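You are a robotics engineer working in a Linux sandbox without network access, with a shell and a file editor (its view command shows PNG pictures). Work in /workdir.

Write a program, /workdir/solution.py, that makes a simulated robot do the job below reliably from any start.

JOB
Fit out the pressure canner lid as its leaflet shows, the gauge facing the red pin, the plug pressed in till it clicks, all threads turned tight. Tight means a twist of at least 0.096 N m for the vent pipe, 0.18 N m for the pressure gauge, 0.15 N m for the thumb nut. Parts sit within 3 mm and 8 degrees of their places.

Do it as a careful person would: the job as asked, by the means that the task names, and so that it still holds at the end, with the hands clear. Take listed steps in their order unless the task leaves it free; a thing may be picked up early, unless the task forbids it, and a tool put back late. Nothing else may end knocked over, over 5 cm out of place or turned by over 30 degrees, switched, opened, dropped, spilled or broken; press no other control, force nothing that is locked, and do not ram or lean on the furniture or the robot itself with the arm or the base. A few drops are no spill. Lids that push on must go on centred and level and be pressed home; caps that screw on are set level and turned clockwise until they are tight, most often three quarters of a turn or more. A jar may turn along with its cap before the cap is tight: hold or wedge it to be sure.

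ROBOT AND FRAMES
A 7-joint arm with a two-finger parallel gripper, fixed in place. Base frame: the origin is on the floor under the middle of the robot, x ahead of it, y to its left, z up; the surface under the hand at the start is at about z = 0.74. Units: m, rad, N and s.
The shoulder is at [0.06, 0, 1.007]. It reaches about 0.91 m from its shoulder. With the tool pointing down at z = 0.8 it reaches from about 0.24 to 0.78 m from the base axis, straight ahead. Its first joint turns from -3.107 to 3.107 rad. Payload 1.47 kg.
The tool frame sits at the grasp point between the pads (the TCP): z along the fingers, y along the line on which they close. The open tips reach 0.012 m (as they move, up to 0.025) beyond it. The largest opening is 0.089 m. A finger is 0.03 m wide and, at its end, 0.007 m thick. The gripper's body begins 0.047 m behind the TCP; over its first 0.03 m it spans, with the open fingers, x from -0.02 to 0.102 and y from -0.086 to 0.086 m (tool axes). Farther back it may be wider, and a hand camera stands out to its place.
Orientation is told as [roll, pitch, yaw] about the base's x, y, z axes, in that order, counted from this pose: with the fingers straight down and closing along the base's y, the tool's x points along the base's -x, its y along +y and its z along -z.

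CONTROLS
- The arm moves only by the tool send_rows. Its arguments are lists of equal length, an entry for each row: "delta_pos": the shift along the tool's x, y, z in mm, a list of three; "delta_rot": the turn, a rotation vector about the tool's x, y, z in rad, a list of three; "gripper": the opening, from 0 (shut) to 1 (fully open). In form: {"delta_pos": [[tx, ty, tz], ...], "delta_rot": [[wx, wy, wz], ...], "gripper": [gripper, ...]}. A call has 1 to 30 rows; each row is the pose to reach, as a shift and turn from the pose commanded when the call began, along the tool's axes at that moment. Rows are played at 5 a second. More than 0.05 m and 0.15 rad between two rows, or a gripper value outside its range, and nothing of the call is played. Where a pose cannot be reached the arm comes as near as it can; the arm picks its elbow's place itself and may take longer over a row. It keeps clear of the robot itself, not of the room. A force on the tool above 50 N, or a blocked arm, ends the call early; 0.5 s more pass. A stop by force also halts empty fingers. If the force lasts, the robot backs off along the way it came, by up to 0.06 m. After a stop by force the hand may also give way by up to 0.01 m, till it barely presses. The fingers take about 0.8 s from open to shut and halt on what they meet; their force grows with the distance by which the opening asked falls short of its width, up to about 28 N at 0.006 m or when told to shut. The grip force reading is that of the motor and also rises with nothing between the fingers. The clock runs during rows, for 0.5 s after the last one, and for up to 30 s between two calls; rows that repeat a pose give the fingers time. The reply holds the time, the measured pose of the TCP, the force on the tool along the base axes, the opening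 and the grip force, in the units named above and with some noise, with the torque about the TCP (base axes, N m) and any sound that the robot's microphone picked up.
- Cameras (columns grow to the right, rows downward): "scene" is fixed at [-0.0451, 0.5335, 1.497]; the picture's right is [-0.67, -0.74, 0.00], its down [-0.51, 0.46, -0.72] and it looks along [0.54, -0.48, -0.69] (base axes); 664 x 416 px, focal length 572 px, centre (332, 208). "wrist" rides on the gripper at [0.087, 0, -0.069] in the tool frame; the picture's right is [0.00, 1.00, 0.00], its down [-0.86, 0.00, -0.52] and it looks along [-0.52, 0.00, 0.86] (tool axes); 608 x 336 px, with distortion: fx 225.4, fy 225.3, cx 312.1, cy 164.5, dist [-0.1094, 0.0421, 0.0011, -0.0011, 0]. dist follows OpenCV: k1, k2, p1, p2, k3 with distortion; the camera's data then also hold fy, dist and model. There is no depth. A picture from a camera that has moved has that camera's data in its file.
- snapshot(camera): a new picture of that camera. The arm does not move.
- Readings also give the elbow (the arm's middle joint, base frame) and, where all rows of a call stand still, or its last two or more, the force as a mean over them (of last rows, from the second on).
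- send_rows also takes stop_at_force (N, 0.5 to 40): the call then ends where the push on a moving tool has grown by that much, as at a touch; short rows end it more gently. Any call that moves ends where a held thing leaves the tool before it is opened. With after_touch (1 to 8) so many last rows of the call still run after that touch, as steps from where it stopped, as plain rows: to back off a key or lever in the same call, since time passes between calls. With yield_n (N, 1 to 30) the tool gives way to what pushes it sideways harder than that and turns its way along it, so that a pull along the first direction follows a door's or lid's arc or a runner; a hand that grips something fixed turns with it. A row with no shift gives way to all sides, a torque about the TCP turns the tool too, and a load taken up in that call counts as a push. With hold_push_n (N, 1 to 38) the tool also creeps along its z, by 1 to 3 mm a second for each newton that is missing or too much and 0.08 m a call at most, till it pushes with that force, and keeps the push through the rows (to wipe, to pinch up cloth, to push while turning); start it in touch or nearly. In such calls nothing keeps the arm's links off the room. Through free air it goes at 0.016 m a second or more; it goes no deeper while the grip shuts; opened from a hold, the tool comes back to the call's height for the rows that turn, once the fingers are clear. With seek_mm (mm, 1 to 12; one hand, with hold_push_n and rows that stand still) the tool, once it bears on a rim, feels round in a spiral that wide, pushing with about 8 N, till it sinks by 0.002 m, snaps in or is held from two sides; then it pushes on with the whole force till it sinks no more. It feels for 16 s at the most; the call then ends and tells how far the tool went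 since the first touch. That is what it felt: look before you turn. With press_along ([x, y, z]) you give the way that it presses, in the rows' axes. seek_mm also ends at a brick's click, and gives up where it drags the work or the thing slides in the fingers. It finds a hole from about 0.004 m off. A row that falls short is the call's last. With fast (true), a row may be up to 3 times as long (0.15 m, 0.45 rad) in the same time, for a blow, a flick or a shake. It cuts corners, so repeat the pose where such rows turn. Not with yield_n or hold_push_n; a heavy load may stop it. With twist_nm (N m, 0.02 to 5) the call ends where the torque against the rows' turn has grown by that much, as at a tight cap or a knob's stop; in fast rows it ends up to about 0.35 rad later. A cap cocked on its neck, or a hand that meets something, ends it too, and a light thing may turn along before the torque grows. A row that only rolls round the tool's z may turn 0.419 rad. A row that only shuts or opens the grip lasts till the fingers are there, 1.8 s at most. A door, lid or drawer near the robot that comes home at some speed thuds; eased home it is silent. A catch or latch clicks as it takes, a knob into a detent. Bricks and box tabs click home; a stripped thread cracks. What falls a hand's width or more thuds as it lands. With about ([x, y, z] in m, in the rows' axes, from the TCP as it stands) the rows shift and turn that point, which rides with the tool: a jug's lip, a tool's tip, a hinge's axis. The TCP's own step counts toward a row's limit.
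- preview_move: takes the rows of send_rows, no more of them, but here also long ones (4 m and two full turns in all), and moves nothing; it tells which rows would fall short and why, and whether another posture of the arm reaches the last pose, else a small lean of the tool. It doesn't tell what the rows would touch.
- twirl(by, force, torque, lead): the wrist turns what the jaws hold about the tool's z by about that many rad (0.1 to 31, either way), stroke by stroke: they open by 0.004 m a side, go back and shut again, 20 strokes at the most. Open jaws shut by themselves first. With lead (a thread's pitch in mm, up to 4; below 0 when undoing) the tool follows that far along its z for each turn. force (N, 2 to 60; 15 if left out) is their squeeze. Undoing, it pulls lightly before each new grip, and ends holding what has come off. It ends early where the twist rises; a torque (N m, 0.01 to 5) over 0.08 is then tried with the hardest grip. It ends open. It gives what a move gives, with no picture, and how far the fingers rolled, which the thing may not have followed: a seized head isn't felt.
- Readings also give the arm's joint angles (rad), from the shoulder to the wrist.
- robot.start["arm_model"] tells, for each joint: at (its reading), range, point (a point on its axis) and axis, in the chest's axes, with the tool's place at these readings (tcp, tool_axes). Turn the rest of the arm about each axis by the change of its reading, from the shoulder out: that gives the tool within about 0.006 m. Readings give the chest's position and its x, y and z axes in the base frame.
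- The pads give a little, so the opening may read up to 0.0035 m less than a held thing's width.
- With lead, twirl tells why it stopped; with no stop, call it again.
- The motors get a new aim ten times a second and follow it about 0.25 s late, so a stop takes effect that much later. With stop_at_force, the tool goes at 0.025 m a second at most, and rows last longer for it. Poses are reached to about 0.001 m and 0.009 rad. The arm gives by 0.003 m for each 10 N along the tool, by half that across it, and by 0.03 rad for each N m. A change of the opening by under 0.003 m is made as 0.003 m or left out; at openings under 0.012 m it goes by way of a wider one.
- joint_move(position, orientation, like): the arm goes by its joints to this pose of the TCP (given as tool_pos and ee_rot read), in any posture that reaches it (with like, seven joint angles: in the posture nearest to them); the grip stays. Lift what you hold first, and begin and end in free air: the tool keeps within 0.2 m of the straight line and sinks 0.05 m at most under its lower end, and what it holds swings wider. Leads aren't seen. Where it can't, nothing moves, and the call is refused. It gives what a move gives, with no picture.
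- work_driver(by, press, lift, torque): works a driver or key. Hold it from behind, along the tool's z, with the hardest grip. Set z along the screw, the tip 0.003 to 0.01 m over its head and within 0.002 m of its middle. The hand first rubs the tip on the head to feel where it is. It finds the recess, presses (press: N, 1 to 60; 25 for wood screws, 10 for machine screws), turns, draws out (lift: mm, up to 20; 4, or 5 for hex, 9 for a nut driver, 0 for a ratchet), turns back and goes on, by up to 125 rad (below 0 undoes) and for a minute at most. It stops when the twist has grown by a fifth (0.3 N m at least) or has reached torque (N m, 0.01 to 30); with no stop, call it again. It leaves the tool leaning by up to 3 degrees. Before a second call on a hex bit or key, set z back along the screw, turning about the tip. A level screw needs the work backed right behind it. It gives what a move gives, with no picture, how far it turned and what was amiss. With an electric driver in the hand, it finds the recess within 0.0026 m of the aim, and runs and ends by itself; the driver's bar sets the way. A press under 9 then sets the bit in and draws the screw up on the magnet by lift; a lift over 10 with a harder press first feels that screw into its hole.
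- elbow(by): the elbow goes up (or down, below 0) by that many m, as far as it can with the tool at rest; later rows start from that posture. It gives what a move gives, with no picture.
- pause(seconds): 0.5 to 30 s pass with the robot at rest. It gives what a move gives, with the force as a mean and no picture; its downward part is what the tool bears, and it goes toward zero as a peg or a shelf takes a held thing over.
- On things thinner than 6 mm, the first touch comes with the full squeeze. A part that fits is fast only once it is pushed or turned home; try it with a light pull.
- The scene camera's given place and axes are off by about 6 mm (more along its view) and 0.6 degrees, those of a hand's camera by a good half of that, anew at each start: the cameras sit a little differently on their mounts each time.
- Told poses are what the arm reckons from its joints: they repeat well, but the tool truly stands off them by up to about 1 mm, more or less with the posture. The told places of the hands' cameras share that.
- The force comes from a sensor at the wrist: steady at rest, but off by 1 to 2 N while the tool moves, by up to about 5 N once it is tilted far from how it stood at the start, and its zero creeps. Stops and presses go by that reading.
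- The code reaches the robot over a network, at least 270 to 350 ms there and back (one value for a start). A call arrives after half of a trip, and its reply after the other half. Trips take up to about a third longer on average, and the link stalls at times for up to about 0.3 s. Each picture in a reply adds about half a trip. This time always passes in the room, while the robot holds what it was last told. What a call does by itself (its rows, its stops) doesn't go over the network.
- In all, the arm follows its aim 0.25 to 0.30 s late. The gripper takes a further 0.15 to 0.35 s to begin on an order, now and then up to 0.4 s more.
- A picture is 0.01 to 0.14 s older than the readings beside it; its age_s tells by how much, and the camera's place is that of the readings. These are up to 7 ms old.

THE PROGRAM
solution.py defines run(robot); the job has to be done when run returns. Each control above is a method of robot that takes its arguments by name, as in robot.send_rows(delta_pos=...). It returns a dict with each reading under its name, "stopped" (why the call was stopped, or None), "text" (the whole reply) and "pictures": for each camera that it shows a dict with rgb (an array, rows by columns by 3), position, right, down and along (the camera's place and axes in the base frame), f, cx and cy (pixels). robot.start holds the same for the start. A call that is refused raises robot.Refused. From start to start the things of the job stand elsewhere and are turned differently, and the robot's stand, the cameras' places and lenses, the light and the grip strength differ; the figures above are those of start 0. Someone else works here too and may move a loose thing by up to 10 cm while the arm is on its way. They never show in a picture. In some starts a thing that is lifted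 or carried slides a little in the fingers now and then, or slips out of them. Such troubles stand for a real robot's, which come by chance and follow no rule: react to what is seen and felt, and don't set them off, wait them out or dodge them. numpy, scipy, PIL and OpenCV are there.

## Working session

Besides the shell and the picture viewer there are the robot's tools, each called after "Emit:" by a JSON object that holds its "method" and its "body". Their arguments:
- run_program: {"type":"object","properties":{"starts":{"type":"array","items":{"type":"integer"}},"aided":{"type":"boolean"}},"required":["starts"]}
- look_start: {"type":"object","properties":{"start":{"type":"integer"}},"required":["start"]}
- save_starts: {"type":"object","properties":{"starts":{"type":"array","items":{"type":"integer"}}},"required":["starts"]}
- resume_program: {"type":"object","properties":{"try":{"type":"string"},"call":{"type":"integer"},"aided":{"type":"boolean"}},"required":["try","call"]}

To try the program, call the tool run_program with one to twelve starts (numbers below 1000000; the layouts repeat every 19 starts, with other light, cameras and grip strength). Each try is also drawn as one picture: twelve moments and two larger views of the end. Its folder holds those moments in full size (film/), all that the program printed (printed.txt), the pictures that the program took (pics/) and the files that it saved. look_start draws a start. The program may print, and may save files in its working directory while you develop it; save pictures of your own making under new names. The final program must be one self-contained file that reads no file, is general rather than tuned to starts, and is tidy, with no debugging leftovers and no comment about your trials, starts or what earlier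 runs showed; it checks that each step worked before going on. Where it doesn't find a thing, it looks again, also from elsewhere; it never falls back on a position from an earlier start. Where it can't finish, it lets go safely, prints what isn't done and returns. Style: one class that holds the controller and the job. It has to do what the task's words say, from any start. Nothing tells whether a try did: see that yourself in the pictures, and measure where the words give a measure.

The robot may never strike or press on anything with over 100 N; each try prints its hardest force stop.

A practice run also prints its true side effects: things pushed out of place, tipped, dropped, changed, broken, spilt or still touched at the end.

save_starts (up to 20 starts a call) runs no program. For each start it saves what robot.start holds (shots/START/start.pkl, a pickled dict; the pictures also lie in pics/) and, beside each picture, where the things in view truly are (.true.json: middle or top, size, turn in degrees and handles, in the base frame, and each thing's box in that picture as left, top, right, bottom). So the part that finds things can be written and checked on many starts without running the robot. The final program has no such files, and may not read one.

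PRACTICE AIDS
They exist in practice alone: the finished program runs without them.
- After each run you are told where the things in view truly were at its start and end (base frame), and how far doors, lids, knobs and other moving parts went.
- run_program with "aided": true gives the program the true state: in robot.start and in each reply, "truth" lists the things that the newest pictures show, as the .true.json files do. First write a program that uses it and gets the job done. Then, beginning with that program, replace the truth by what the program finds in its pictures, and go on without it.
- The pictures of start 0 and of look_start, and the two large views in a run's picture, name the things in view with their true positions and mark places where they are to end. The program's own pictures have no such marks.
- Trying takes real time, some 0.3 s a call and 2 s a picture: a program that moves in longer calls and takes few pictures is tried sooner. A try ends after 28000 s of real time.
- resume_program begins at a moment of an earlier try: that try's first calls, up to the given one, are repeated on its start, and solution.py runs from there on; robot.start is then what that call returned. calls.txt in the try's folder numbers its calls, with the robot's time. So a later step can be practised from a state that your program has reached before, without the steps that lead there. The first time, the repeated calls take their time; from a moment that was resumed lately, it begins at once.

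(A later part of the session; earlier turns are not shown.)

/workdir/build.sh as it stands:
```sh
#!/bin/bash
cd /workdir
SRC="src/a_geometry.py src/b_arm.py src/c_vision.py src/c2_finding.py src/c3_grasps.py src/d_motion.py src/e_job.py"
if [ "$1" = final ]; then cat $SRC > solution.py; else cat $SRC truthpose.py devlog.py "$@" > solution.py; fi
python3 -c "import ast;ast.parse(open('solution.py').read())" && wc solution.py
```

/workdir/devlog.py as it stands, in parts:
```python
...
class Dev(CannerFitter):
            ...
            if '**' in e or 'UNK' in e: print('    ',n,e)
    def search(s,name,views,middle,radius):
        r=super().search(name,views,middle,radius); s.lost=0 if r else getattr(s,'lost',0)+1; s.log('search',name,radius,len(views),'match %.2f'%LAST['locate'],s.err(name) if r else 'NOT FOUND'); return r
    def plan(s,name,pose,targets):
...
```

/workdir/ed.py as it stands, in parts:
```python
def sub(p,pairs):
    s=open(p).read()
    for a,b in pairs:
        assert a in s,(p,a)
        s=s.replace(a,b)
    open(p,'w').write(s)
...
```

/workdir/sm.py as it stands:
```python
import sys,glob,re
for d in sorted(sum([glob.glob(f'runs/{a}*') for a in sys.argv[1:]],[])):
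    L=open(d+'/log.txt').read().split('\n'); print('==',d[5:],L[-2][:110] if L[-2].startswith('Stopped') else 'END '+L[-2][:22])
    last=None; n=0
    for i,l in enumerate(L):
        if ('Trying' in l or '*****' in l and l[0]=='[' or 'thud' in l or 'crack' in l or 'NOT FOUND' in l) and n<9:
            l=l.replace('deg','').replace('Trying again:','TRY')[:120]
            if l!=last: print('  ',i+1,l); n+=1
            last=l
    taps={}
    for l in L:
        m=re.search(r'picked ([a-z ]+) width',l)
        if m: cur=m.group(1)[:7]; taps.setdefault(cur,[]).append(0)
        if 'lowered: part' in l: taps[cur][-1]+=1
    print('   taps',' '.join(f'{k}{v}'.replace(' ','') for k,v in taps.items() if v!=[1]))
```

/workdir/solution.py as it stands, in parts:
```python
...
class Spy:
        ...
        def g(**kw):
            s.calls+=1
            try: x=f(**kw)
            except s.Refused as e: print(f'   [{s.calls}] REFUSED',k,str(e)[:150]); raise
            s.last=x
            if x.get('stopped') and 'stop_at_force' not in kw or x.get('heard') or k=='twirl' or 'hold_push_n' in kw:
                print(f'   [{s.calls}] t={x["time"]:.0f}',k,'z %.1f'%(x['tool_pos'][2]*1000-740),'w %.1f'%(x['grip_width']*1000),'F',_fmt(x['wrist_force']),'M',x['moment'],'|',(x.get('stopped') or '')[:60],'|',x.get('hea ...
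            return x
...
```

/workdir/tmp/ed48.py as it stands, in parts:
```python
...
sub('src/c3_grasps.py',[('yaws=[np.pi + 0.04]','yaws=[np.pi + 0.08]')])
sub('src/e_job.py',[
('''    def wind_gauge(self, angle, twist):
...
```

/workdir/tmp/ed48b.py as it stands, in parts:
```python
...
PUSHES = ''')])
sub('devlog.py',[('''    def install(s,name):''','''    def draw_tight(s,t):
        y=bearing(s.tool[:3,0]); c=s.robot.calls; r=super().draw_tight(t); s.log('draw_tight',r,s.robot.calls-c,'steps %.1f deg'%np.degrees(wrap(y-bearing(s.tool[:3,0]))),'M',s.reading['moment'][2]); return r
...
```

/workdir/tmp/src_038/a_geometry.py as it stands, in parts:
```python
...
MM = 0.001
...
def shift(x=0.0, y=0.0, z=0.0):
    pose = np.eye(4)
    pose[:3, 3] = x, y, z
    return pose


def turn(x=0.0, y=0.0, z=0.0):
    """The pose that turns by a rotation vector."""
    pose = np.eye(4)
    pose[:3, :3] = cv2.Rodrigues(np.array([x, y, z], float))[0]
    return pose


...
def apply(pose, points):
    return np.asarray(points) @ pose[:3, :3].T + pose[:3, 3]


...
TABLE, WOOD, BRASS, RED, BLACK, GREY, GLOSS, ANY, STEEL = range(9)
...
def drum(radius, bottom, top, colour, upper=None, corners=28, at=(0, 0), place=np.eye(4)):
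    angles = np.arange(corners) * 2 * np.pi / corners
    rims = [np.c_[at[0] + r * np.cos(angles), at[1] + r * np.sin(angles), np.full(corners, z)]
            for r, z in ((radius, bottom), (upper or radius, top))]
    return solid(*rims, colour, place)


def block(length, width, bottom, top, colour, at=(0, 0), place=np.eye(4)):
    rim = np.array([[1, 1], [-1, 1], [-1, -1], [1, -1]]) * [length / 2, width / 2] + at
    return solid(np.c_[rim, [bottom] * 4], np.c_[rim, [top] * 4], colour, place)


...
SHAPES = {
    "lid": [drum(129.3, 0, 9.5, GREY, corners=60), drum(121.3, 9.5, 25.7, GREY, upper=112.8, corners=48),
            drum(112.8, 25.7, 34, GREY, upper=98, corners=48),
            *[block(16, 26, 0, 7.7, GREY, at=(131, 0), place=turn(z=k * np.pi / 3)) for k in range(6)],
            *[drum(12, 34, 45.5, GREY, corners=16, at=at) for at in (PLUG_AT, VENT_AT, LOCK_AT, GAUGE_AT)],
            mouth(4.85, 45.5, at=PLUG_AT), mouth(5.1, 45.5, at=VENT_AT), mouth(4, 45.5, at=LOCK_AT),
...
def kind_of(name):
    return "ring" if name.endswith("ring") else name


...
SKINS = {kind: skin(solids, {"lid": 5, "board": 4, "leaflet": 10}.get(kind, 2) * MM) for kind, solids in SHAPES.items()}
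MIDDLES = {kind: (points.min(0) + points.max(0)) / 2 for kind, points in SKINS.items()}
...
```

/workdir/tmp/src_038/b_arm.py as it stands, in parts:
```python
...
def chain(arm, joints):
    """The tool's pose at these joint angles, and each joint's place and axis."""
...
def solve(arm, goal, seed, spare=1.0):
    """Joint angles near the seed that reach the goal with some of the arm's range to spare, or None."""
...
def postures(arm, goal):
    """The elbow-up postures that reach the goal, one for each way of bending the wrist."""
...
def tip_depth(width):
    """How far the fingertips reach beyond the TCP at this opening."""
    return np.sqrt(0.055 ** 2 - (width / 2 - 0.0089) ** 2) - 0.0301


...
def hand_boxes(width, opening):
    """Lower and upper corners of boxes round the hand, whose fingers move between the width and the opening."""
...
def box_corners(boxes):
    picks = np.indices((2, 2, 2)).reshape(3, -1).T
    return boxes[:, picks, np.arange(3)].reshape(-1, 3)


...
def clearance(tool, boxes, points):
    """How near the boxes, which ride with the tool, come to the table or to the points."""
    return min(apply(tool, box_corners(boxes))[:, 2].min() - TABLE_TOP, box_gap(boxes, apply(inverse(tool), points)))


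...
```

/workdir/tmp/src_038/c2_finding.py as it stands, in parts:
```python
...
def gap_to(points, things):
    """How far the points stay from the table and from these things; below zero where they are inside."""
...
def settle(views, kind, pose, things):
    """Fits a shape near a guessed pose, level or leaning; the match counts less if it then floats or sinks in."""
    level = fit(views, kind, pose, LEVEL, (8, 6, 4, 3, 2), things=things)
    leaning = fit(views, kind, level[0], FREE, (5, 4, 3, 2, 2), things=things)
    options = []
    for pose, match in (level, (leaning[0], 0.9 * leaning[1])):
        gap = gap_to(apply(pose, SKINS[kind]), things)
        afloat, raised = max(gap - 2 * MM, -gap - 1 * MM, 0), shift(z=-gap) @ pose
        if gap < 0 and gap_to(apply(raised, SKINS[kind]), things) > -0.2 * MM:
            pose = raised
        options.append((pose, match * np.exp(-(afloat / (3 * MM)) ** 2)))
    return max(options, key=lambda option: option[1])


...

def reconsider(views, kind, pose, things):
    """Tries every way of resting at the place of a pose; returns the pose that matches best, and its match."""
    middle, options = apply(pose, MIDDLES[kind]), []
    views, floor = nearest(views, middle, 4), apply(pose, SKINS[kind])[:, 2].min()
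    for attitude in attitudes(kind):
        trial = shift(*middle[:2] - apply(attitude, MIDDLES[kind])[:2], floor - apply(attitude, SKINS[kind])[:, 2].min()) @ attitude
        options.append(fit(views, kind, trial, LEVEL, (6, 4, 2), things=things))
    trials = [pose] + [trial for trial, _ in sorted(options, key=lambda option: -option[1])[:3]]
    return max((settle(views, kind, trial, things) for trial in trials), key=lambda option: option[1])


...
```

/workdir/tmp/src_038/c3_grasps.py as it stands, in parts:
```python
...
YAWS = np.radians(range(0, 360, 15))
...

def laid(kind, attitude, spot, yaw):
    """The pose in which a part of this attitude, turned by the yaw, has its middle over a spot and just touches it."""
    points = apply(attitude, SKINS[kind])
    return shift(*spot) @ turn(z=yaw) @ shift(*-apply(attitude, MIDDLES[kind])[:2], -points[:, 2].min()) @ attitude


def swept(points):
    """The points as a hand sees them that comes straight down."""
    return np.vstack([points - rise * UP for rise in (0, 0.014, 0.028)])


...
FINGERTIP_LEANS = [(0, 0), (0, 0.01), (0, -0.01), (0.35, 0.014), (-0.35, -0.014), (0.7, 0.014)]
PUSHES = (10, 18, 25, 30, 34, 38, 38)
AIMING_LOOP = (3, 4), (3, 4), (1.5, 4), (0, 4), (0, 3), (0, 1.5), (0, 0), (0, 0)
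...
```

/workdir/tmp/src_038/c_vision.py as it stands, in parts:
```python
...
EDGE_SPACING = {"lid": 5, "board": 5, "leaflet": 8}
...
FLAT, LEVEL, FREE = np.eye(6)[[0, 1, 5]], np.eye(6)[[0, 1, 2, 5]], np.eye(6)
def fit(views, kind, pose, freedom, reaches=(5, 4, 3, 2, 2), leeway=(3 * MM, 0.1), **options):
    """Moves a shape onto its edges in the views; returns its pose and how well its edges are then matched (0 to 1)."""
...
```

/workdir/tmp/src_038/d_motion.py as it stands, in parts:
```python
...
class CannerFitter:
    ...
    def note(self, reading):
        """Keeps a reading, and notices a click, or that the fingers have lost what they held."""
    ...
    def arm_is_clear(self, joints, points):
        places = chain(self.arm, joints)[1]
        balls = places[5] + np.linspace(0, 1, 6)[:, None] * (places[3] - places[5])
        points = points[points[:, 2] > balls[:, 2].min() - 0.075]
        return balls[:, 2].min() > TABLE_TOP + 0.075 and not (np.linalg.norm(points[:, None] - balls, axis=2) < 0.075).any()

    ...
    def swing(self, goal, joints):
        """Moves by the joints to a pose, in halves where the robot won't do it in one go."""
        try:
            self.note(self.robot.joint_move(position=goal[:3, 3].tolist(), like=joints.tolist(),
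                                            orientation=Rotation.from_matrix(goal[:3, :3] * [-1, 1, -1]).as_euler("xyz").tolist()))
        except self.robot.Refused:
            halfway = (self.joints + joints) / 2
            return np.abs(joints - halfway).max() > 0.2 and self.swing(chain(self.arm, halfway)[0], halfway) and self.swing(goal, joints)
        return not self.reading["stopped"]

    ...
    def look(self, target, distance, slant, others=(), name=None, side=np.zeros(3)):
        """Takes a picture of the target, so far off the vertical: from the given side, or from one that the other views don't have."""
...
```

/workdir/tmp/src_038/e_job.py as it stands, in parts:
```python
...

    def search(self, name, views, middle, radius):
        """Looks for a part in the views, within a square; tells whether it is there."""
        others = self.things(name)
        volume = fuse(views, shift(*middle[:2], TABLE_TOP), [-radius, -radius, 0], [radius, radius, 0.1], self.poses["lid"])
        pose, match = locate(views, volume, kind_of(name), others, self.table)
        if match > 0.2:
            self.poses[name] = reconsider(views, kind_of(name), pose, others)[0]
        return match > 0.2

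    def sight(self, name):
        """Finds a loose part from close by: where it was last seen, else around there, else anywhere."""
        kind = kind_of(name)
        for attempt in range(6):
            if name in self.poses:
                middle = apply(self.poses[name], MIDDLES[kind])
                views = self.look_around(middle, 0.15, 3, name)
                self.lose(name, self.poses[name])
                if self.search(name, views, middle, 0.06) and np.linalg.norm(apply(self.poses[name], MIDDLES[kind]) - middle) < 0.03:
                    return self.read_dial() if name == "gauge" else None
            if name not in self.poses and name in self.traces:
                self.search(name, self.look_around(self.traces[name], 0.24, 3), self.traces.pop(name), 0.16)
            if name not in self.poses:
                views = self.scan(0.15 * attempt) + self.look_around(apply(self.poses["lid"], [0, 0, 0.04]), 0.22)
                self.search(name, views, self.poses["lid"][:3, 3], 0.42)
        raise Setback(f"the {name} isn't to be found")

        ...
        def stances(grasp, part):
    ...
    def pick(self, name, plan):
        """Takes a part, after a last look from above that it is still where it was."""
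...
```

```bash
cd /workdir; cat > tmp/ed49.py <<'E'
from ed import *
sub('src/e_job.py',[
('''    def search(self, name, views, middle, radius):
        """Looks for a part in the views, within a square; tells whether it is there."""
''','''    def search(self, name, views, middle, radius, least=0.2):
        """Looks for a part in the views, within a square; tells whether something there matches it at least so well."""
'''),
('''        if match > 0.2:
            self.poses[name] = reconsider(views, kind_of(name), pose, others)[0]
        return match > 0.2
''','''        if match > least:
            self.poses[name] = reconsider(views, kind_of(name), pose, others)[0]
        return match > least
'''),
('''                if self.search(name, views, middle, 0.06) and np.linalg.norm(apply(self.poses[name], MIDDLES[kind]) - middle) < 0.03:
''','''                found = self.search(name, views, middle, 0.06, 0.2 - 0.02 * attempt)
                if found and np.linalg.norm(apply(self.poses[name], MIDDLES[kind]) - middle) < 0.03:
'''),
('''            if name not in self.poses and name in self.traces:
''','''            if name not in self.poses and name in self.traces and attempt != 2:
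'''),
])
sub('devlog.py',[('''    def search(s,name,views,middle,radius):
        r=super().search(name,views,middle,radius)''','''    def search(s,name,views,middle,radius,*a):
        r=super().search(name,views,middle,radius,*a)''')])
E
PYTHONPATH=. python3 tmp/ed49.py; awk 'length>130{print FILENAME":"FNR": "$0}' src/*.py | cut -c5-
```

```text
a_geometry.py:123:     "regulator": [drum(17, 0, 6.2, STEEL), drum(8.7, 6.2, 26.4, STEEL), drum(8.8, 26.4, 38.2, BLACK), drum(8.8, 38.2, 40, BLACK, upper=7.5)],
c2_finding.py:160:         gaps += [(body.normals @ local.T - body.offsets[:, None]).max(0).min() for body in SHAPES[kind_of(name)] if body.colour != ANY]
c2_finding.py:197:         if sum(np.linalg.norm(middle - other) < 0.03 for other in tried) > 4 or gap_to(apply(pose, SKINS[kind]), things) < -5 * MM:
c2_finding.py:210:         trial = shift(*middle[:2] - apply(attitude, MIDDLES[kind])[:2], floor - apply(attitude, SKINS[kind])[:, 2].min()) @ attitude
c3_grasps.py:18:               *[(52, -8.8, 10, turn(z=side) @ DIAL @ turn(z=angle)) for side in (0, np.pi) for angle in (0, 0.45, -0.45, 0.9, -0.9)]],
c3_grasps.py:78:     corners = {grasp.width: box_corners(hand_boxes(grasp.width, grasp.opening)) for grasp in {g.width: g for g in grasps}.values()}
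c3_grasps.py:101: SCAN_SPOTS = [(0.15, 0.29), (0.02, 0.29), (-0.13, 0.27), (-0.18, 0.07), (-0.18, -0.09), (-0.13, -0.23), (0.02, -0.21), (0.15, -0.24)]
c3_grasps.py:104: FINDING_ORDER = ["board", "rest", "gauge", "handle", "regulator", "vent pipe", "nut", "first ring", "second ring", "washer", "pin", "plug"]
c3_grasps.py:111: TAPS = np.array([[0, 0, 0]] + [[radius * np.cos(angle), radius * np.sin(angle), 0] for radius, first in ((0.9, 0), (1.6, 30), (2, 0))
c_vision.py:6: TONES = np.array([[-0.11, -0.16, -0.1], [0.25, -0.33, 0], [0.22, -0.95, -0.1], [0.9, -0.1, -0.2], [0, -0.03, -0.9], [0.01, -0.02, 0.25]], np.float32)
c_vision.py:7: SPREADS = np.array([[0.025, 0.03, 0.4], [0.06, 0.11, 0.5], [0.11, 0.22, 0.5], [0.22, 0.1, 0.5], [0.045, 0.06, 0.33], [0.03, 0.035, 0.38]], np.float32)
c_vision.py:33:     odds = np.dstack([(1 + (((tones - tone) / spread) ** 2).sum(2) / 5) ** -4 / spread.prod() for tone, spread in zip(TONES, SPREADS)])
c_vision.py:121:         step = np.linalg.solve(slopes.T * weights @ slopes + np.diag(leeway ** -2.0), slopes.T * weights @ miss - strayed / leeway ** 2)
d_motion.py:114:             if any(clearance(tool @ pose, boxes, points) < margin for pose, boxes in bodies) or not self.arm_is_clear(joints, points):
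d_motion.py:122:                                             orientation=Rotation.from_matrix(goal[:3, :3] * [-1, 1, -1]).as_euler("xyz").tolist()))
d_motion.py:125:             return np.abs(joints - halfway).max() > 0.2 and self.swing(chain(self.arm, halfway)[0], halfway) and self.swing(goal, joints)
d_motion.py:179:         """Takes a picture of the target, so far off the vertical: from the given side, or from one that the other views don't have."""
d_motion.py:183:         for azimuth, tilt, farther in itertools.product(np.radians(range(0, 360, 30)), np.radians([-15, 0, 15, 31, 48, 65]), (0, 0.05)):
d_motion.py:195:                 reachable += [(cost + 0.15 * np.abs(joints - self.joints).max(), pose, joints) for joints in postures(self.arm, pose)]
e_job.py:37:         """Measures anew where the lid stands, with what is on it. Where the views don't show it there, it is sought from above."""
e_job.py:57:         leaflets = [fit(views, "leaflet", lid @ shift(LEAFLET_BEHIND, side), FLAT, (12, 8, 4, 2)) for side in np.arange(-0.06, 0.07, 0.02)]
e_job.py:100:             views = [view for side in (1, -1) for view in self.look(apply(gauge, DIAL[:3, 3]), 0.16, 0.9, (), "gauge", side * gauge[:3, 0])]
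e_job.py:136:             return [SimpleNamespace(tool=tool, joints=joints, cost=known[case]) for joints in reached[way] if known[case] < np.inf]
e_job.py:150:                 placings[index] = list(itertools.islice((place for target in targets for place in self.stances(grasp, target)), 24))
e_job.py:152:                 total = cost + pick.cost + place.cost + 0.1 * np.abs(pick.joints - place.joints).max() + 0.03 * abs(pick.joints[6])
e_job.py:348:         tools = [tool_pose(top, azimuth, tilt) @ shift(aside, 0, -tip_depth(0)) for tilt, aside in FINGERTIP_LEANS for azimuth in YAWS]
e_job.py:496:             goals = [tool_pose(tool[:3, 3] - part / (2 * np.pi) * seat.lead * MM * UP, azimuth - part) for part in np.linspace(0, stroke, 4)[1:]]
```

```bash
cd /workdir && cat > tmp/ed50.py <<'E'
from ed import *
sub('src/a_geometry.py',[('''drum(8.7, 6.2, 26.4, STEEL), drum(8.8, 26.4, 38.2, BLACK), drum(8.8, 38.2, 40, BLACK, upper=7.5)],''','''drum(8.7, 6.2, 26.4, STEEL),
                  drum(8.8, 26.4, 38.2, BLACK), drum(8.8, 38.2, 40, BLACK, upper=7.5)],''')])
sub('src/c2_finding.py',[
('''.max(0).min() for body in SHAPES[kind_of(name)] if body.colour != ANY]''','''.max(0).min()
                 for body in SHAPES[kind_of(name)] if body.colour != ANY]'''),
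('''        if sum(np.linalg.norm(middle - other) < 0.03 for other in tried) > 4 or gap_to(apply(pose, SKINS[kind]), things) < -5 * MM:
''','''        tries_here = sum(np.linalg.norm(middle - other) < 0.03 for other in tried)
        if tries_here > 4 or gap_to(apply(pose, SKINS[kind]), things) < -5 * MM:
'''),
('''        trial = shift(*middle[:2] - apply(attitude, MIDDLES[kind])[:2], floor - apply(attitude, SKINS[kind])[:, 2].min()) @ attitude
        options.append(fit(views, kind, trial, LEVEL, (6, 4, 2), things=things))
''','''        options.append(fit(views, kind, laid(kind, attitude, [*middle[:2], floor], 0), LEVEL, (6, 4, 2), things=things))
'''),
('''def reconsider(''','''def laid(kind, attitude, spot, yaw):
    """The pose in which a part of this attitude, turned by the yaw, has its middle over a spot and just touches it."""
    points = apply(attitude, SKINS[kind])
    return shift(*spot) @ turn(z=yaw) @ shift(*-apply(attitude, MIDDLES[kind])[:2], -points[:, 2].min()) @ attitude


def reconsider('''),
])
block('src/c3_grasps.py','def laid(','def swept(','')
sub('src/c3_grasps.py',[
('''turn(z=angle)) for side in (0, np.pi) for angle''','''turn(z=angle))
                for side in (0, np.pi) for angle'''),
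('''    corners = {grasp.width: box_corners(hand_boxes(grasp.width, grasp.opening)) for grasp in {g.width: g for g in grasps}.values()}
    tools, corners = np.array([grasp.tool for grasp in grasps]), np.array([corners[grasp.width] for grasp in grasps])
''','''    tools = np.array([grasp.tool for grasp in grasps])
    corners = np.array([box_corners(hand_boxes(grasp.width, grasp.opening)) for grasp in grasps])
'''),
('''(-0.18, 0.07), (-0.18, -0.09), (-0.13, -0.23)''','''(-0.18, 0.07),
              (-0.18, -0.09), (-0.13, -0.23)'''),
('''"vent pipe", "nut", "first ring", "second ring", "washer", "pin", "plug"]''','''"vent pipe", "nut",
                 "first ring", "second ring", "washer", "pin", "plug"]'''),
('''radius * np.sin(angle), 0] for radius, first in ((0.9, 0), (1.6, 30), (2, 0))
''','''radius * np.sin(angle), 0]
                               for radius, first in ((0.9, 0), (1.6, 30), (2, 0))
'''),
('''PUSHES = (10''','''# The forces with which the plug is pressed, the way round to a fine aim (aside, above in mm), and where a seat is tapped for.
PUSHES = (10'''),
])
sub('src/c_vision.py',[
('''[0.22, -0.95, -0.1], [0.9''','''[0.22, -0.95, -0.1],
                  [0.9'''),
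('''[0.11, 0.22, 0.5], [0.22, 0.1, 0.5]''','''[0.11, 0.22, 0.5],
                    [0.22, 0.1, 0.5]'''),
('''np.float32)


EDGE_SPACING''','''np.float32)
EDGE_SPACING'''),
('''/ spread.prod() for tone, spread in zip''','''/ spread.prod()
                      for tone, spread in zip'''),
('''        step = np.linalg.solve(slopes.T * weights @ slopes + np.diag(leeway ** -2.0), slopes.T * weights @ miss - strayed / leeway ** 2)
''','''        stiffness = slopes.T * weights @ slopes + np.diag(leeway ** -2.0)
        step = np.linalg.solve(stiffness, slopes.T * weights @ miss - strayed / leeway ** 2)
'''),
])
sub('src/d_motion.py',[
('''            if any(clearance(tool @ pose, boxes, points) < margin for pose, boxes in bodies) or not self.arm_is_clear(joints, points):
''','''            gap = min(clearance(tool @ pose, boxes, points) for pose, boxes in bodies)
            if gap < margin or not self.arm_is_clear(joints, points):
'''),
('''        try:
            self.note(self.robot.joint_move(position=goal[:3, 3].tolist(), like=joints.tolist(),
                                            orientation=Rotation.from_matrix(goal[:3, :3] * [-1, 1, -1]).as_euler("xyz").tolist()))
''','''        angles = Rotation.from_matrix(goal[:3, :3] * [-1, 1, -1]).as_euler("xyz")
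        try:
            self.note(self.robot.joint_move(position=goal[:3, 3].tolist(), orientation=angles.tolist(), like=joints.tolist()))
'''),
('''            return np.abs(joints - halfway).max() > 0.2 and self.swing(chain(self.arm, halfway)[0], halfway) and self.swing(goal, joints)
''','''            return (np.abs(joints - halfway).max() > 0.2
                    and self.swing(chain(self.arm, halfway)[0], halfway) and self.swing(goal, joints))
'''),
('''"""Takes a picture of the target, so far off the vertical: from the given side, or from one that the other views don't have."""''','''"""Takes a picture of the target, so far off the vertical: from the given side, or from one new to the other views."""'''),
('''        options = []
        for azimuth, tilt, farther in itertools.product(np.radians(range(0, 360, 30)), np.radians([-15, 0, 15, 31, 48, 65]), (0, 0.05)):
''','''        options = []
        for azimuth, tilt, farther in itertools.product(YAWS[::2], np.radians([-15, 0, 15, 31, 48, 65]), (0, 0.05)):
'''),
('''pose, joints) for joints in postures(self.arm, pose)]
''','''pose, joints)
                              for joints in postures(self.arm, pose)]
'''),
])
sub('src/e_job.py',[
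('''"""Measures anew where the lid stands, with what is on it. Where the views don't show it there, it is sought from above."""''','''"""Measures anew where the lid stands, with what is on it. If the views don't show it there, it is sought from above."""'''),
('''(12, 8, 4, 2)) for side in''','''(12, 8, 4, 2))
                    for side in'''),
('''            views = [view for side in (1, -1) for view in self.look(''','''            views = [view for side in (1, -1)
                     for view in self.look('''),
('''cost=known[case]) for joints in reached[way] if''','''cost=known[case])
                    for joints in reached[way] if'''),
('''                placings[index] = list(itertools.islice((place for target in targets for place in self.stances(grasp, target)), 24))
''','''                places = (place for target in targets for place in self.stances(grasp, target))
                placings[index] = list(itertools.islice(places, 24))
'''),
('''                total = cost + pick.cost + place.cost + 0.1 * np.abs(pick.joints - place.joints).max() + 0.03 * abs(pick.joints[6])
''','''                effort = 0.1 * np.abs(pick.joints - place.joints).max() + 0.03 * abs(pick.joints[6])
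                total = cost + pick.cost + place.cost + effort
'''),
('''-tip_depth(0)) for tilt, aside in''','''-tip_depth(0))
                 for tilt, aside in'''),
('''azimuth - part) for part in''','''azimuth - part)
                     for part in'''),
])
E
PYTHONPATH=. python3 tmp/ed50.py; awk 'length>130{print FILENAME":"FNR": "$0}' src/*.py | cut -c5-; ./build.sh final; python3 -m pyflakes solution.py 2>&1 | head; grep -n 'def box_corners' -A4 src/b_arm.py; export OMP_NUM_THREADS=1; time python3 dry.py 034_start138 034_start142 | cut -c1-250
```

```text
 1622 10717 87769 solution.py
python3.13: No module named pyflakes
77:def box_corners(boxes):
78-    picks = np.indices((2, 2, 2)).reshape(3, -1).T
79-    return boxes[:, picks, np.arange(3)].reshape(-1, 3)
80-
81-
034_start138 True 27s missing [] [] handl0.3 nut1.8 plug4.8 plug4.1 pin1.0 vent 3.0 regul0.3 first2.5 secon2.5 washe2.4 gauge0.3
034_start142 True 15s missing [] [] handl0.7 nut1.9 plug2.4 pin0.6 vent 2.9 regul1.4 first2.6 secon2.5 washe2.4 gauge3.9 gauge0.2
real	0m42.877s
user	0m41.928s
sys	0m0.342s
```

```bash
cd /workdir && ./build.sh && rm -rf tmp/src_040 && cp -r src tmp/src_040
```

```text
 1741 11239 96400 solution.py
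```

Emit:
{"method": "run_program", "body": {"starts": [143,144,145,146,147,148], "aided": false}}

```text
start 143: the program ran to its end; ended at 1930 s after 803 calls; force stops 0; side effects: none; picture: runs/040_start143/film.png
truly, at the start (base frame, m): lid handle middle [0.278, 0.511, 0.756], turned -141.0 degrees; lock pin middle [0.666, 0.184, 0.751], turned -167.0 degrees; regulator weight middle [0.192, 0.462, 0.76], turned -61.0 degrees; weight ring middle [0.348, 0.502, 0.744], turned 127.0 degrees; weight ring middle [0.39, 0.632, 0.744], turned 179.0 degrees; gauge washer middle [0.203, 0.361, 0.756], turned -15.0 degrees; thumb nut middle [0.35, 0.574, 0.746], turned -149.0 degrees; safety plug middle [0.599, 0.124, 0.749], turned 87.0 degrees; vent pipe middle [0.702, 0.212, 0.75], turned 161.0 degrees; pressure gauge middle [0.494, 0.052, 0.75], turned 79.0 degrees; washer rest middle [0.203, 0.361, 0.747], turned -15.0 degrees; long rail middle [0.134, 0.474, 0.762], turned -45.0 degrees; long rail middle [0.102, 0.506, 0.762], turned -45.0 degrees; short rail middle [0.231, 0.571, 0.762], turned -45.0 degrees; pressure canner lid middle [0.442, 0.315, 0.776], turned -45.0 degrees; long rail middle [0.231, 0.634, 0.762], turned -45.0 degrees
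truly, at the end (base frame, m): lid handle middle [0.437, 0.316, 0.79], turned 135.0 degrees; lock pin middle [0.386, 0.267, 0.786], turned -123.0 degrees; regulator weight middle [0.454, 0.242, 0.82], turned -91.0 degrees; weight ring middle [0.454, 0.242, 0.811], turned 80.0 degrees; weight ring middle [0.454, 0.242, 0.82], turned 118.0 degrees; thumb nut middle [0.436, 0.316, 0.812], turned -27.0 degrees; safety plug middle [0.363, 0.337, 0.787], turned 144.0 degrees; vent pipe middle [0.455, 0.242, 0.801], turned -174.0 degrees; pressure gauge middle [0.484, 0.362, 0.823], turned -47.0 degrees; canner lid leaflet middle [0.611, 0.483, 0.883], turned -45.0 degrees; pressure canner lid middle [0.436, 0.316, 0.776], turned -46.0 degrees; fittings board middle [0.576, 0.176, 0.753], turned -44.0 degrees; washer rest middle [0.203, 0.361, 0.747], turned -15.0 degrees; short rail middle [0.231, 0.571, 0.762], turned -45.0 degrees; short rail middle [0.295, 0.635, 0.762], turned -45.0 degrees; long rail middle [0.134, 0.474, 0.762], turned -45.0 degrees

start 144: the program ran to its end; ended at 1337 s after 497 calls; force stops 0; side effects: none; picture: runs/040_start144/film.png
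truly, at the start (base frame, m): lid handle middle [0.352, 0.591, 0.756], turned 147.0 degrees; lock pin middle [0.429, 0.133, 0.751], turned -45.0 degrees; regulator weight middle [0.314, 0.55, 0.76], turned -17.0 degrees; weight ring middle [0.337, 0.236, 0.744], turned 71.0 degrees; weight ring middle [0.395, 0.726, 0.744], turned 77.0 degrees; gauge washer middle [0.197, 0.376, 0.756], turned -45.0 degrees; thumb nut middle [0.168, 0.486, 0.746], turned -143.0 degrees; safety plug middle [0.594, 0.166, 0.749], turned -109.0 degrees; vent pipe middle [0.498, 0.226, 0.75], turned 159.0 degrees; pressure gauge middle [0.654, 0.315, 0.792], turned -45.0 degrees; washer rest middle [0.197, 0.376, 0.747], turned -45.0 degrees; long rail middle [0.134, 0.544, 0.762], turned -45.0 degrees; long rail middle [0.102, 0.576, 0.762], turned -45.0 degrees; short rail middle [0.231, 0.641, 0.762], turned -45.0 degrees; pressure canner lid middle [0.442, 0.385, 0.776], turned -45.0 degrees; long rail middle [0.231, 0.705, 0.762], turned -45.0 degrees
truly, at the end (base frame, m): lid handle middle [0.441, 0.387, 0.79], turned 135.0 degrees; lock pin middle [0.391, 0.338, 0.786], turned 3.0 degrees; regulator weight middle [0.461, 0.314, 0.82], turned -61.0 degrees; weight ring middle [0.46, 0.314, 0.82], turned 73.0 degrees; weight ring middle [0.461, 0.315, 0.811], turned -12.0 degrees; thumb nut middle [0.442, 0.387, 0.812], turned -32.0 degrees; safety plug middle [0.368, 0.407, 0.787], turned -51.0 degrees; pressure gauge middle [0.489, 0.433, 0.823], turned -45.0 degrees; canner lid leaflet middle [0.617, 0.54, 0.883], turned -46.0 degrees; pressure canner lid middle [0.442, 0.387, 0.776], turned -45.0 degrees; fittings board middle [0.597, 0.258, 0.753], turned -45.0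 degrees; washer rest middle [0.197, 0.376, 0.747], turned -45.0 degrees; short rail middle [0.231, 0.641, 0.762], turned -45.0 degrees; short rail middle [0.295, 0.706, 0.762], turned -45.0 degrees; long rail middle [0.134, 0.544, 0.762], turned -45.0 degrees; long rail middle [0.231, 0.705, 0.762], turned -45.0 degrees

start 145: the program ran to its end; ended at 1453 s after 548 calls; force stops 0; side effects: none; picture: runs/040_start145/film.png
truly, at the start (base frame, m): lid handle middle [0.145, 0.517, 0.756], turned 123.0 degrees; lock pin middle [0.377, 0.29, 0.751], turned 177.0 degrees; regulator weight middle [0.284, 0.313, 0.76], turned 89.0 degrees; weight ring middle [0.146, 0.605, 0.744], turned 21.0 degrees; weight ring middle [0.079, 0.727, 0.744], turned 42.0 degrees; gauge washer middle [0.145, 0.416, 0.756], turned 34.0 degrees; thumb nut middle [0.222, 0.314, 0.746], turned -18.0 degrees; safety plug middle [0.59, 0.496, 0.749], turned 164.0 degrees; vent pipe middle [0.582, 0.445, 0.755], turned -122.0 degrees; pressure gauge middle [0.513, 0.556, 0.768], turned 160.0 degrees
truly, at the end (base frame, m): lid handle middle [0.337, 0.482, 0.79], turned -179.0 degrees; lock pin middle [0.338, 0.413, 0.786], turned -165.0 degrees; regulator weight middle [0.403, 0.445, 0.82], turned 105.0 degrees; weight ring middle [0.403, 0.445, 0.811], turned -10.0 degrees; weight ring middle [0.403, 0.445, 0.82], turned -2.0 degrees; gauge washer middle [0.336, 0.548, 0.787], turned 80.0 degrees; thumb nut middle [0.337, 0.482, 0.812], turned 127.0 degrees; safety plug middle [0.271, 0.443, 0.787], turned -179.0 degrees; vent pipe middle [0.403, 0.445, 0.801], turned -105.0 degrees; pressure gauge middle [0.336, 0.548, 0.823], turned 2.0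 degrees; canner lid leaflet middle [0.34, 0.724, 0.883], turned 0.0 degrees; pressure canner lid middle [0.337, 0.482, 0.776], turned 1.0 degrees; fittings board middle [0.54, 0.505, 0.753], turned 0.0 degrees; washer rest middle [0.145, 0.416, 0.747], turned 34.0 degrees; short rail middle [0.01, 0.517, 0.762], turned 0.0 degrees; short rail middle [0.01, 0.608, 0.762], turned 0.0 degrees

start 146: the program ran to its end; ended at 3039 s after 1425 calls; force stops 0; side effects: none; picture: runs/040_start146/film.png
truly, at the start (base frame, m): lid handle middle [0.213, 0.771, 0.756], turned -140.0 degrees; lock pin middle [0.311, 0.178, 0.751], turned -149.0 degrees; regulator weight middle [0.114, 0.391, 0.76], turned 42.0 degrees; weight ring middle [0.211, 0.646, 0.744], turned -26.0 degrees; weight ring middle [0.098, 0.649, 0.744], turned -82.0 degrees; gauge washer middle [0.097, 0.545, 0.756], turned -50.0 degrees; thumb nut middle [0.169, 0.61, 0.746], turned -51.0 degrees; safety plug middle [0.348, 0.209, 0.749], turned 75.0 degrees; vent pipe middle [0.548, 0.346, 0.75], turned 15.0 degrees; pressure gauge middle [0.477, 0.348, 0.768], turned 76.0 degrees; pressure canner lid middle [0.3, 0.456, 0.776], turned -45.0 degrees; washer rest middle [0.097, 0.545, 0.747], turned -50.0 degrees; fittings board middle [0.456, 0.329, 0.753], turned -45.0 degrees; canner lid leaflet middle [0.47, 0.611, 0.883], turned -46.0 degrees
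truly, at the end (base frame, m): lid handle middle [0.288, 0.639, 0.751], turned -136.0 degrees; lock pin middle [0.311, 0.178, 0.751], turned -149.0 degrees; regulator weight middle [0.114, 0.391, 0.76], turned 42.0 degrees; weight ring middle [0.211, 0.646, 0.744], turned -26.0 degrees; weight ring middle [0.098, 0.649, 0.744], turned -82.0 degrees; gauge washer middle [0.097, 0.545, 0.756], turned -50.0 degrees; thumb nut middle [0.169, 0.61, 0.746], turned -51.0 degrees; safety plug middle [0.348, 0.209, 0.749], turned 75.0 degrees; pressure gauge middle [0.477, 0.348, 0.768], turned 76.0 degrees; canner lid leaflet middle [0.47, 0.611, 0.883], turned -46.0 degrees; pressure canner lid middle [0.3, 0.456, 0.776], turned -45.0 degrees; short rail middle [0.154, 0.776, 0.762], turned -45.0 degrees; short rail middle [0.09, 0.712, 0.762], turned -45.0 degrees; washer rest middle [0.097, 0.545, 0.747], turned -50.0 degrees; long rail middle [0.09, 0.776, 0.762], turned -45.0 degrees; long rail middle [-0.007, 0.615, 0.762], turned -45.0 degrees
Stopped too many pictures

start 147: the program ran to its end; ended at 640 s after 279 calls; force stops 0; side effects: none; picture: runs/040_start147/film.png
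truly, at the start (base frame, m): lid handle middle [0.175, 0.393, 0.756], turned 138.0 degrees; lock pin middle [0.457, 0.128, 0.751], turned -148.0 degrees; regulator weight middle [0.397, 0.723, 0.76], turned -157.0 degrees; weight ring middle [0.391, 0.612, 0.744], turned -50.0 degrees; weight ring middle [0.327, 0.549, 0.744], turned 133.0 degrees; gauge washer middle [0.278, 0.493, 0.756], turned -50.0 degrees; thumb nut middle [0.213, 0.514, 0.746], turned 144.0 degrees; safety plug middle [0.476, 0.08, 0.749], turned 60.0 degrees; vent pipe middle [0.566, 0.188, 0.755], turned -171.0 degrees; pressure gauge middle [0.717, 0.329, 0.75], turned 10.0 degrees; fittings board middle [0.586, 0.269, 0.753], turned -44.0 degrees; pressure canner lid middle [0.442, 0.385, 0.776], turned -45.0 degrees
truly, at the end (base frame, m): lid handle middle [0.442, 0.385, 0.79], turned 135.0 degrees; regulator weight middle [0.397, 0.723, 0.76], turned -157.0 degrees; weight ring middle [0.391, 0.612, 0.744], turned -50.0 degrees; weight ring middle [0.327, 0.549, 0.744], turned 133.0 degrees; gauge washer middle [0.278, 0.493, 0.756], turned -50.0 degrees; vent pipe middle [0.566, 0.188, 0.755], turned -171.0 degrees; pressure gauge middle [0.717, 0.329, 0.75], turned 10.0 degrees; short rail middle [0.231, 0.641, 0.762], turned -45.0 degrees; short rail middle [0.295, 0.706, 0.762], turned -45.0 degrees; long rail middle [0.231, 0.705, 0.762], turned -45.0 degrees; washer rest middle [0.278, 0.493, 0.747], turned -50.0 degrees; long rail middle [0.134, 0.544, 0.762], turned -45.0 degrees; long rail middle [0.102, 0.576, 0.762], turned -45.0 degrees; towel holder middle [0.046, 0.753, 0.749], turned -45.0 degrees; canner lid leaflet middle [0.595, 0.565, 0.883], turned -44.0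 degrees; pressure canner lid middle [0.442, 0.386, 0.776], turned -45.0 degrees
Stopped too many pictures

start 148: the program ran to its end; ended at 1534 s after 590 calls; force stops 0; side effects: none; picture: runs/040_start148/film.png
truly, at the start (base frame, m): lid handle middle [0.443, 0.282, 0.756], turned 3.0 degrees; lock pin middle [0.316, -0.034, 0.751], turned 100.0 degrees; regulator weight middle [0.627, 0.282, 0.76], turned 69.0 degrees; weight ring middle [0.519, 0.188, 0.744], turned -58.0 degrees; weight ring middle [0.694, 0.296, 0.744], turned 2.0 degrees; gauge washer middle [0.366, 0.207, 0.756], turned -62.0 degrees; thumb nut middle [0.603, 0.211, 0.746], turned -62.0 degrees; safety plug middle [0.632, -0.24, 0.749], turned -1.0 degrees; vent pipe middle [0.474, -0.246, 0.75], turned 101.0 degrees; pressure gauge middle [0.57, -0.165, 0.768], turned -70.0 degrees; long rail middle [0.38, 0.34, 0.762], turned -90.0 degrees; washer rest middle [0.366, 0.207, 0.747], turned -62.0 degrees; long rail middle [0.38, 0.385, 0.762], turned -90.0 degrees; short rail middle [0.517, 0.34, 0.762], turned -90.0 degrees; long rail middle [0.562, 0.385, 0.762], turned -90.0 degrees; towel holder middle [0.465, 0.55, 0.749], turned -90.0 degrees
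truly, at the end (base frame, m): lid handle middle [0.486, 0.014, 0.79], turned -90.0 degrees; lock pin middle [0.415, 0.014, 0.786], turned 129.0 degrees; regulator weight middle [0.448, -0.052, 0.82], turned 84.0 degrees; weight ring middle [0.448, -0.053, 0.82], turned -60.0 degrees; weight ring middle [0.448, -0.052, 0.811], turned -29.0 degrees; thumb nut middle [0.485, 0.013, 0.812], turned 55.0 degrees; safety plug middle [0.447, 0.079, 0.787], turned 74.0 degrees; vent pipe middle [0.447, -0.053, 0.801], turned -170.0 degrees; pressure gauge middle [0.551, 0.014, 0.823], turned -89.0 degrees; canner lid leaflet middle [0.724, 0.01, 0.883], turned -90.0 degrees; pressure canner lid middle [0.485, 0.013, 0.776], turned -90.0 degrees; fittings board middle [0.505, -0.19, 0.753], turned -90.0 degrees; washer rest middle [0.366, 0.207, 0.747], turned -62.0 degrees; short rail middle [0.517, 0.34, 0.762], turned -90.0 degrees; short rail middle [0.608, 0.34, 0.762], turned -90.0 degrees; long rail middle [0.38, 0.34, 0.762], turned -90.0 degrees
```

```bash
cd /workdir; python3 sm.py 040 | cut -c1-140; echo; grep -vE 'plan |   lid' runs/040_start147/log.txt | cut -c1-130 | head -40
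```

```text
== 040_start143 END [802 t=1927 p104] DONE
   58 TRY the nut doesn't go into its place.
   106 TRY the vent pipe slipped out of the fingers.
   taps handle[2] nut[29,2] ventpi[1,2] gauge[1,1,8]
== 040_start144 END [496 t=1334 p84] DONE 
   taps nut[2] ventpi[2] firstr[2] gauge[2]
== 040_start145 END [547 t=1451 p92] DONE 
   taps nut[2] ventpi[2] gauge[1,1,2]
== 040_start146 Stopped too many pictures
   6 TRY the handle slipped out of the fingers.
   7 [67 t=123 p19] search handle 0.16 3 match 0.18 NOT FOUND
   8 [97 t=165 p29] search handle 0.42 10 match 0.19 NOT FOUND
   10 [137 t=240 p42] search handle 0.06 3 match 0.12 NOT FOUND
   12 [177 t=313 p55] search handle 0.06 3 match 0.12 NOT FOUND
   13 [186 t=328 p58] search handle 0.16 3 match 0.20 NOT FOUND
   19 [245 t=449 p74] search handle 0.06 3 match 0.15 NOT FOUND
   21 [265 t=492 p80] search handle 0.06 3 match 0.18 NOT FOUND
   27 [305 t=582 p89] search handle 0.06 3 match 0.19 NOT FOUND
   taps handle[0]
== 040_start147 Stopped too many pictures
   29 [157 t=442 p37] search plug 0.42 10 match 0.07 NOT FOUND
   30 [187 t=485 p47] search plug 0.42 10 match 0.06 NOT FOUND
   31 [217 t=534 p57] search plug 0.42 10 match 0.06 NOT FOUND
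   32 [247 t=581 p67] search plug 0.42 10 match 0.05 NOT FOUND
   33 [277 t=630 p77] search plug 0.42 10 match 0.02 NOT FOUND
   taps nut[2]
== 040_start148 END [589 t=1532 p99] DONE 
   49 TRY the vent pipe slipped out of the fingers.
   taps nut[2] ventpi[0,1,2] gauge[1,2]

[36 t=51 p12] survey 68s mount -0.6 -1.2 -3.0 clutter 5796
     board UNKNOWN
     pin UNKNOWN
     plug UNKNOWN
[45 t=78 p15] search handle 0.06 3 match 0.46 at -183.2 193.7 16.6 tilt 0
[53 t=97 p16] picked handle width 75.9 match 0.49
[57 t=103 p17] hold handle shift 0.1 0.0 3.1 at 0.3 -1.4 99.2 tilt 0
[61 t=115 p17]    lowered: part at 0.1 0.0 34.2 F 0.1 -0.1 0.5 aim 1: 0.28
[70 t=129 p19] inspect handle 2 0.2 best 0.28 at -0.1 -0.9 50.2 tilt 0
[70 t=129 p19] DONE handle at -0.1 -0.9 50.2 tilt 0 yaw -0.1 
[79 t=146 p22] search nut 0.06 3 match 0.46 at -71.2 252.5 7.0 tilt 0
[85 t=159 p23]    lowered short by 1.0
[87 t=163 p23] picked nut width 23.5 match 0.61
[91 t=169 p24] hold nut shift -0.0 0.1 -0.0 at 0.6 -1.2 92.2 tilt 0
[94 t=175 p24]    lowered: part at -0.1 0.2 71.0 F 0.3 0.0 0.0 aim 1: 0.28
[95 t=177 p24]    lowered: part at -0.1 0.2 71.0 F 0.5 -0.1 0.1 
[98 t=183 p24]    engages True 2 F 1.4 1.1 -8.2
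   [107] t=217 twirl z 98.7 w 35.6 F 0.2 0.2 -0.1 M [-0.03, 0.05, -0.01] |  |  7.994
   [109] t=257 twirl z 97.3 w 35.6 F 0.4 0.1 0.2 M [-0.01, 0.08, 0.0] |  |  7.994
   [111] t=296 twirl z 96.4 w 35.6 F 0.3 0.3 -0.1 M [-0.03, 0.07, -0.01] |  |  7.994
   [113] t=329 twirl z 95.5 w 35.6 F 0.6 -0.1 0.3 M [0.01, 0.11, -0.01] |  |  7.994
   [115] t=357 twirl z 94.9 w 35.6 F 0.2 0.4 -0.1 M [-0.06, 0.06, 0.0] | the twist at the wrist rose to the torque asked for |  2.
   [117] t=374 twirl z 94.7 w 35.6 F 0.4 -0.2 0.0 M [0.03, 0.09, 0.01] | the twist at the wrist rose to the torque asked for |  1.
   [119] t=388 twirl z 94.6 w 35.6 F 0.7 0.0 -0.3 M [0.01, 0.12, -0.01] | the twist at the wrist rose to the torque asked for |  
[127 t=400 p27] inspect nut 2 0.7 best 0.40 at -0.1 -0.0 73.3 tilt 0
[127 t=400 p27] DONE nut at -0.1 -0.0 73.3 tilt 0 yaw 84.5 
[157 t=442 p37] search plug 0.42 10 match 0.07 NOT FOUND
[187 t=485 p47] search plug 0.42 10 match 0.06 NOT FOUND
[217 t=534 p57] search plug 0.42 10 match 0.06 NOT FOUND
[247 t=581 p67] search plug 0.42 10 match 0.05 NOT FOUND
[277 t=630 p77] search plug 0.42 10 match 0.02 NOT FOUND
Stopped too many pictures
```

```bash
cd /workdir && grep -vE '   lid' runs/040_start146/log.txt | sed 's/ q .*//' | cut -c1-140 | head -60
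```

```text
[36 t=54 p12] survey 76s mount 4.7 0.4 -7.2 clutter 7834
[45 t=82 p15] search handle 0.06 3 match 0.43 at 160.7 284.2 16.0 tilt 0
[45 t=82 p15] plan handle 0>0 0.6s cost 4.04 way (0, 30) at -12.0 -0.0 -3.0 pick 30 c2.01 place 30 c0.23
[53 t=100 p16] picked handle width 22.0 match 0.59
   [55] t=103 joint_move z 115.3 w 0.0 F 1.4 0.9 1.0 M [-0.04, 0.12, -0.06] | the held thing left the tool; the commanded pose is now the  |
Trying again: the handle slipped out of the fingers.
[67 t=123 p19] search handle 0.16 3 match 0.18 NOT FOUND
[97 t=165 p29] search handle 0.42 10 match 0.19 NOT FOUND
[127 t=213 p39] search handle 0.42 10 match 0.20 at 119.8 112.3 19.8 tilt 154
[137 t=240 p42] search handle 0.06 3 match 0.12 NOT FOUND
[167 t=286 p52] search handle 0.42 10 match 0.21 at 120.1 112.1 19.2 tilt 156
[177 t=313 p55] search handle 0.06 3 match 0.12 NOT FOUND
[186 t=328 p58] search handle 0.16 3 match 0.20 NOT FOUND
[216 t=374 p68] search handle 0.42 10 match 0.24 at 119.7 113.0 19.4 tilt 155
[226 t=402 p71] search handle 0.06 3 match 0.12 at 119.1 110.0 17.7 tilt 180
[226 t=402 p71] DRAG handle at 119.1 110.0 17.7 tilt 180 move -0.0 30.0 0.0 tilt 0 1s
[231 t=421 p71]    lowered short by 7.8
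   [232] t=425 send_rows z 50.5 w 0.0 F -0.3 0.0 -0.1 M [0.0, -0.04, -0.01] |  |  
[245 t=449 p74] search handle 0.06 3 match 0.15 NOT FOUND
[254 t=466 p77] search handle 0.16 3 match 0.21 at 120.1 121.6 10.8 tilt 90
[265 t=492 p80] search handle 0.06 3 match 0.18 NOT FOUND
[274 t=510 p83] search handle 0.16 3 match 0.21 at 120.2 121.6 11.0 tilt 90
[285 t=535 p86] search handle 0.06 3 match 0.18 at 119.9 121.2 11.6 tilt 90
[285 t=535 p86] DRAG handle at 119.9 121.2 11.6 tilt 90 move -7.8 29.0 0.0 tilt 0 1s
[291 t=557 p86]    lowered short by 2.6
   [292] t=562 send_rows z 46.3 w 0.0 F 0.6 -0.7 3.4 M [0.01, -0.04, -0.02] |  |  
[305 t=582 p89] search handle 0.06 3 match 0.19 NOT FOUND
[314 t=596 p92] search handle 0.16 3 match 0.25 at 112.6 149.4 11.1 tilt 90
[325 t=616 p95] search handle 0.06 3 match 0.19 at 112.6 149.3 11.1 tilt 90
[325 t=616 p95] DRAG handle at 112.6 149.3 11.1 tilt 90 move 7.5 -13.0 0.0 tilt 0 1s
[331 t=638 p95]    lowered short by 3.0
   [332] t=640 send_rows z 46.3 w 0.0 F -1.5 -0.2 4.3 M [0.02, -0.02, 0.0] |  |  
[346 t=664 p98] search handle 0.06 3 match 0.21 at 119.7 136.4 11.3 tilt 90
[346 t=664 p98] DRAG handle at 119.7 136.4 11.3 tilt 90 move -3.9 14.5 0.0 tilt 0 1s
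[352 t=686 p98]    lowered short by 3.0
   [353] t=689 send_rows z 46.1 w 0.0 F 0.9 -0.8 4.3 M [-0.01, -0.03, 0.01] |  |  
[366 t=712 p101] search handle 0.06 3 match 0.20 at 116.1 150.2 11.5 tilt 90
[366 t=712 p101] DRAG handle at 116.1 150.2 11.5 tilt 90 move 3.9 -14.5 0.0 tilt 0 1s
[372 t=734 p101]    lowered short by 2.9
   [373] t=737 send_rows z 46.4 w 0.0 F -1.3 0.7 4.2 M [-0.02, 0.02, -0.02] |  |  
[386 t=759 p104] search handle 0.06 3 match 0.20 at 119.5 135.9 11.3 tilt 90
[386 t=759 p104] DRAG handle at 119.5 135.9 11.3 tilt 90 move -3.9 14.5 0.0 tilt 0 1s
[392 t=782 p104]    lowered short by 3.0
   [393] t=784 send_rows z 46.0 w 0.0 F 0.6 -1.0 4.2 M [0.0, -0.03, 0.01] |  |  
Trying again: the handle doesn't come to lie well.
[408 t=808 p107] search handle 0.06 3 match 0.20 NOT FOUND
[417 t=823 p110] search handle 0.16 3 match 0.26 at 116.0 149.8 11.1 tilt 90
[428 t=844 p113] search handle 0.06 3 match 0.20 at 116.3 149.5 11.4 tilt 90
[428 t=844 p113] DRAG handle at 116.3 149.5 11.4 tilt 90 move 3.9 -14.5 0.0 tilt 0 1s
[434 t=865 p113]    lowered short by 2.8
   [435] t=868 send_rows z 46.0 w 0.0 F -1.4 0.7 3.0 M [-0.03, -0.06, -0.01] |  |  
[448 t=890 p116] search handle 0.06 3 match 0.20 NOT FOUND
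[457 t=908 p119] search handle 0.16 3 match 0.23 at 120.1 136.2 10.8 tilt 90
[468 t=934 p122] search handle 0.06 3 match 0.20 at 120.1 136.0 11.4 tilt 90
[468 t=934 p122] DRAG handle at 120.1 136.0 11.4 tilt 90 move -3.9 14.5 0.0 tilt 0 1s
[474 t=957 p122]    lowered short by 2.8
   [475] t=960 send_rows z 46.0 w 0.0 F 0.7 -0.6 4.2 M [-0.04, -0.04, 0.02] |  |  
[488 t=980 p125] search handle 0.06 3 match 0.21 at 114.9 150.3 11.3 tilt 90
[488 t=980 p125] DRAG handle at 114.9 150.3 11.3 tilt 90 move 3.9 -14.5 0.0 tilt 0 1s
[494 t=1001 p125]    lowered short by 3.0
```

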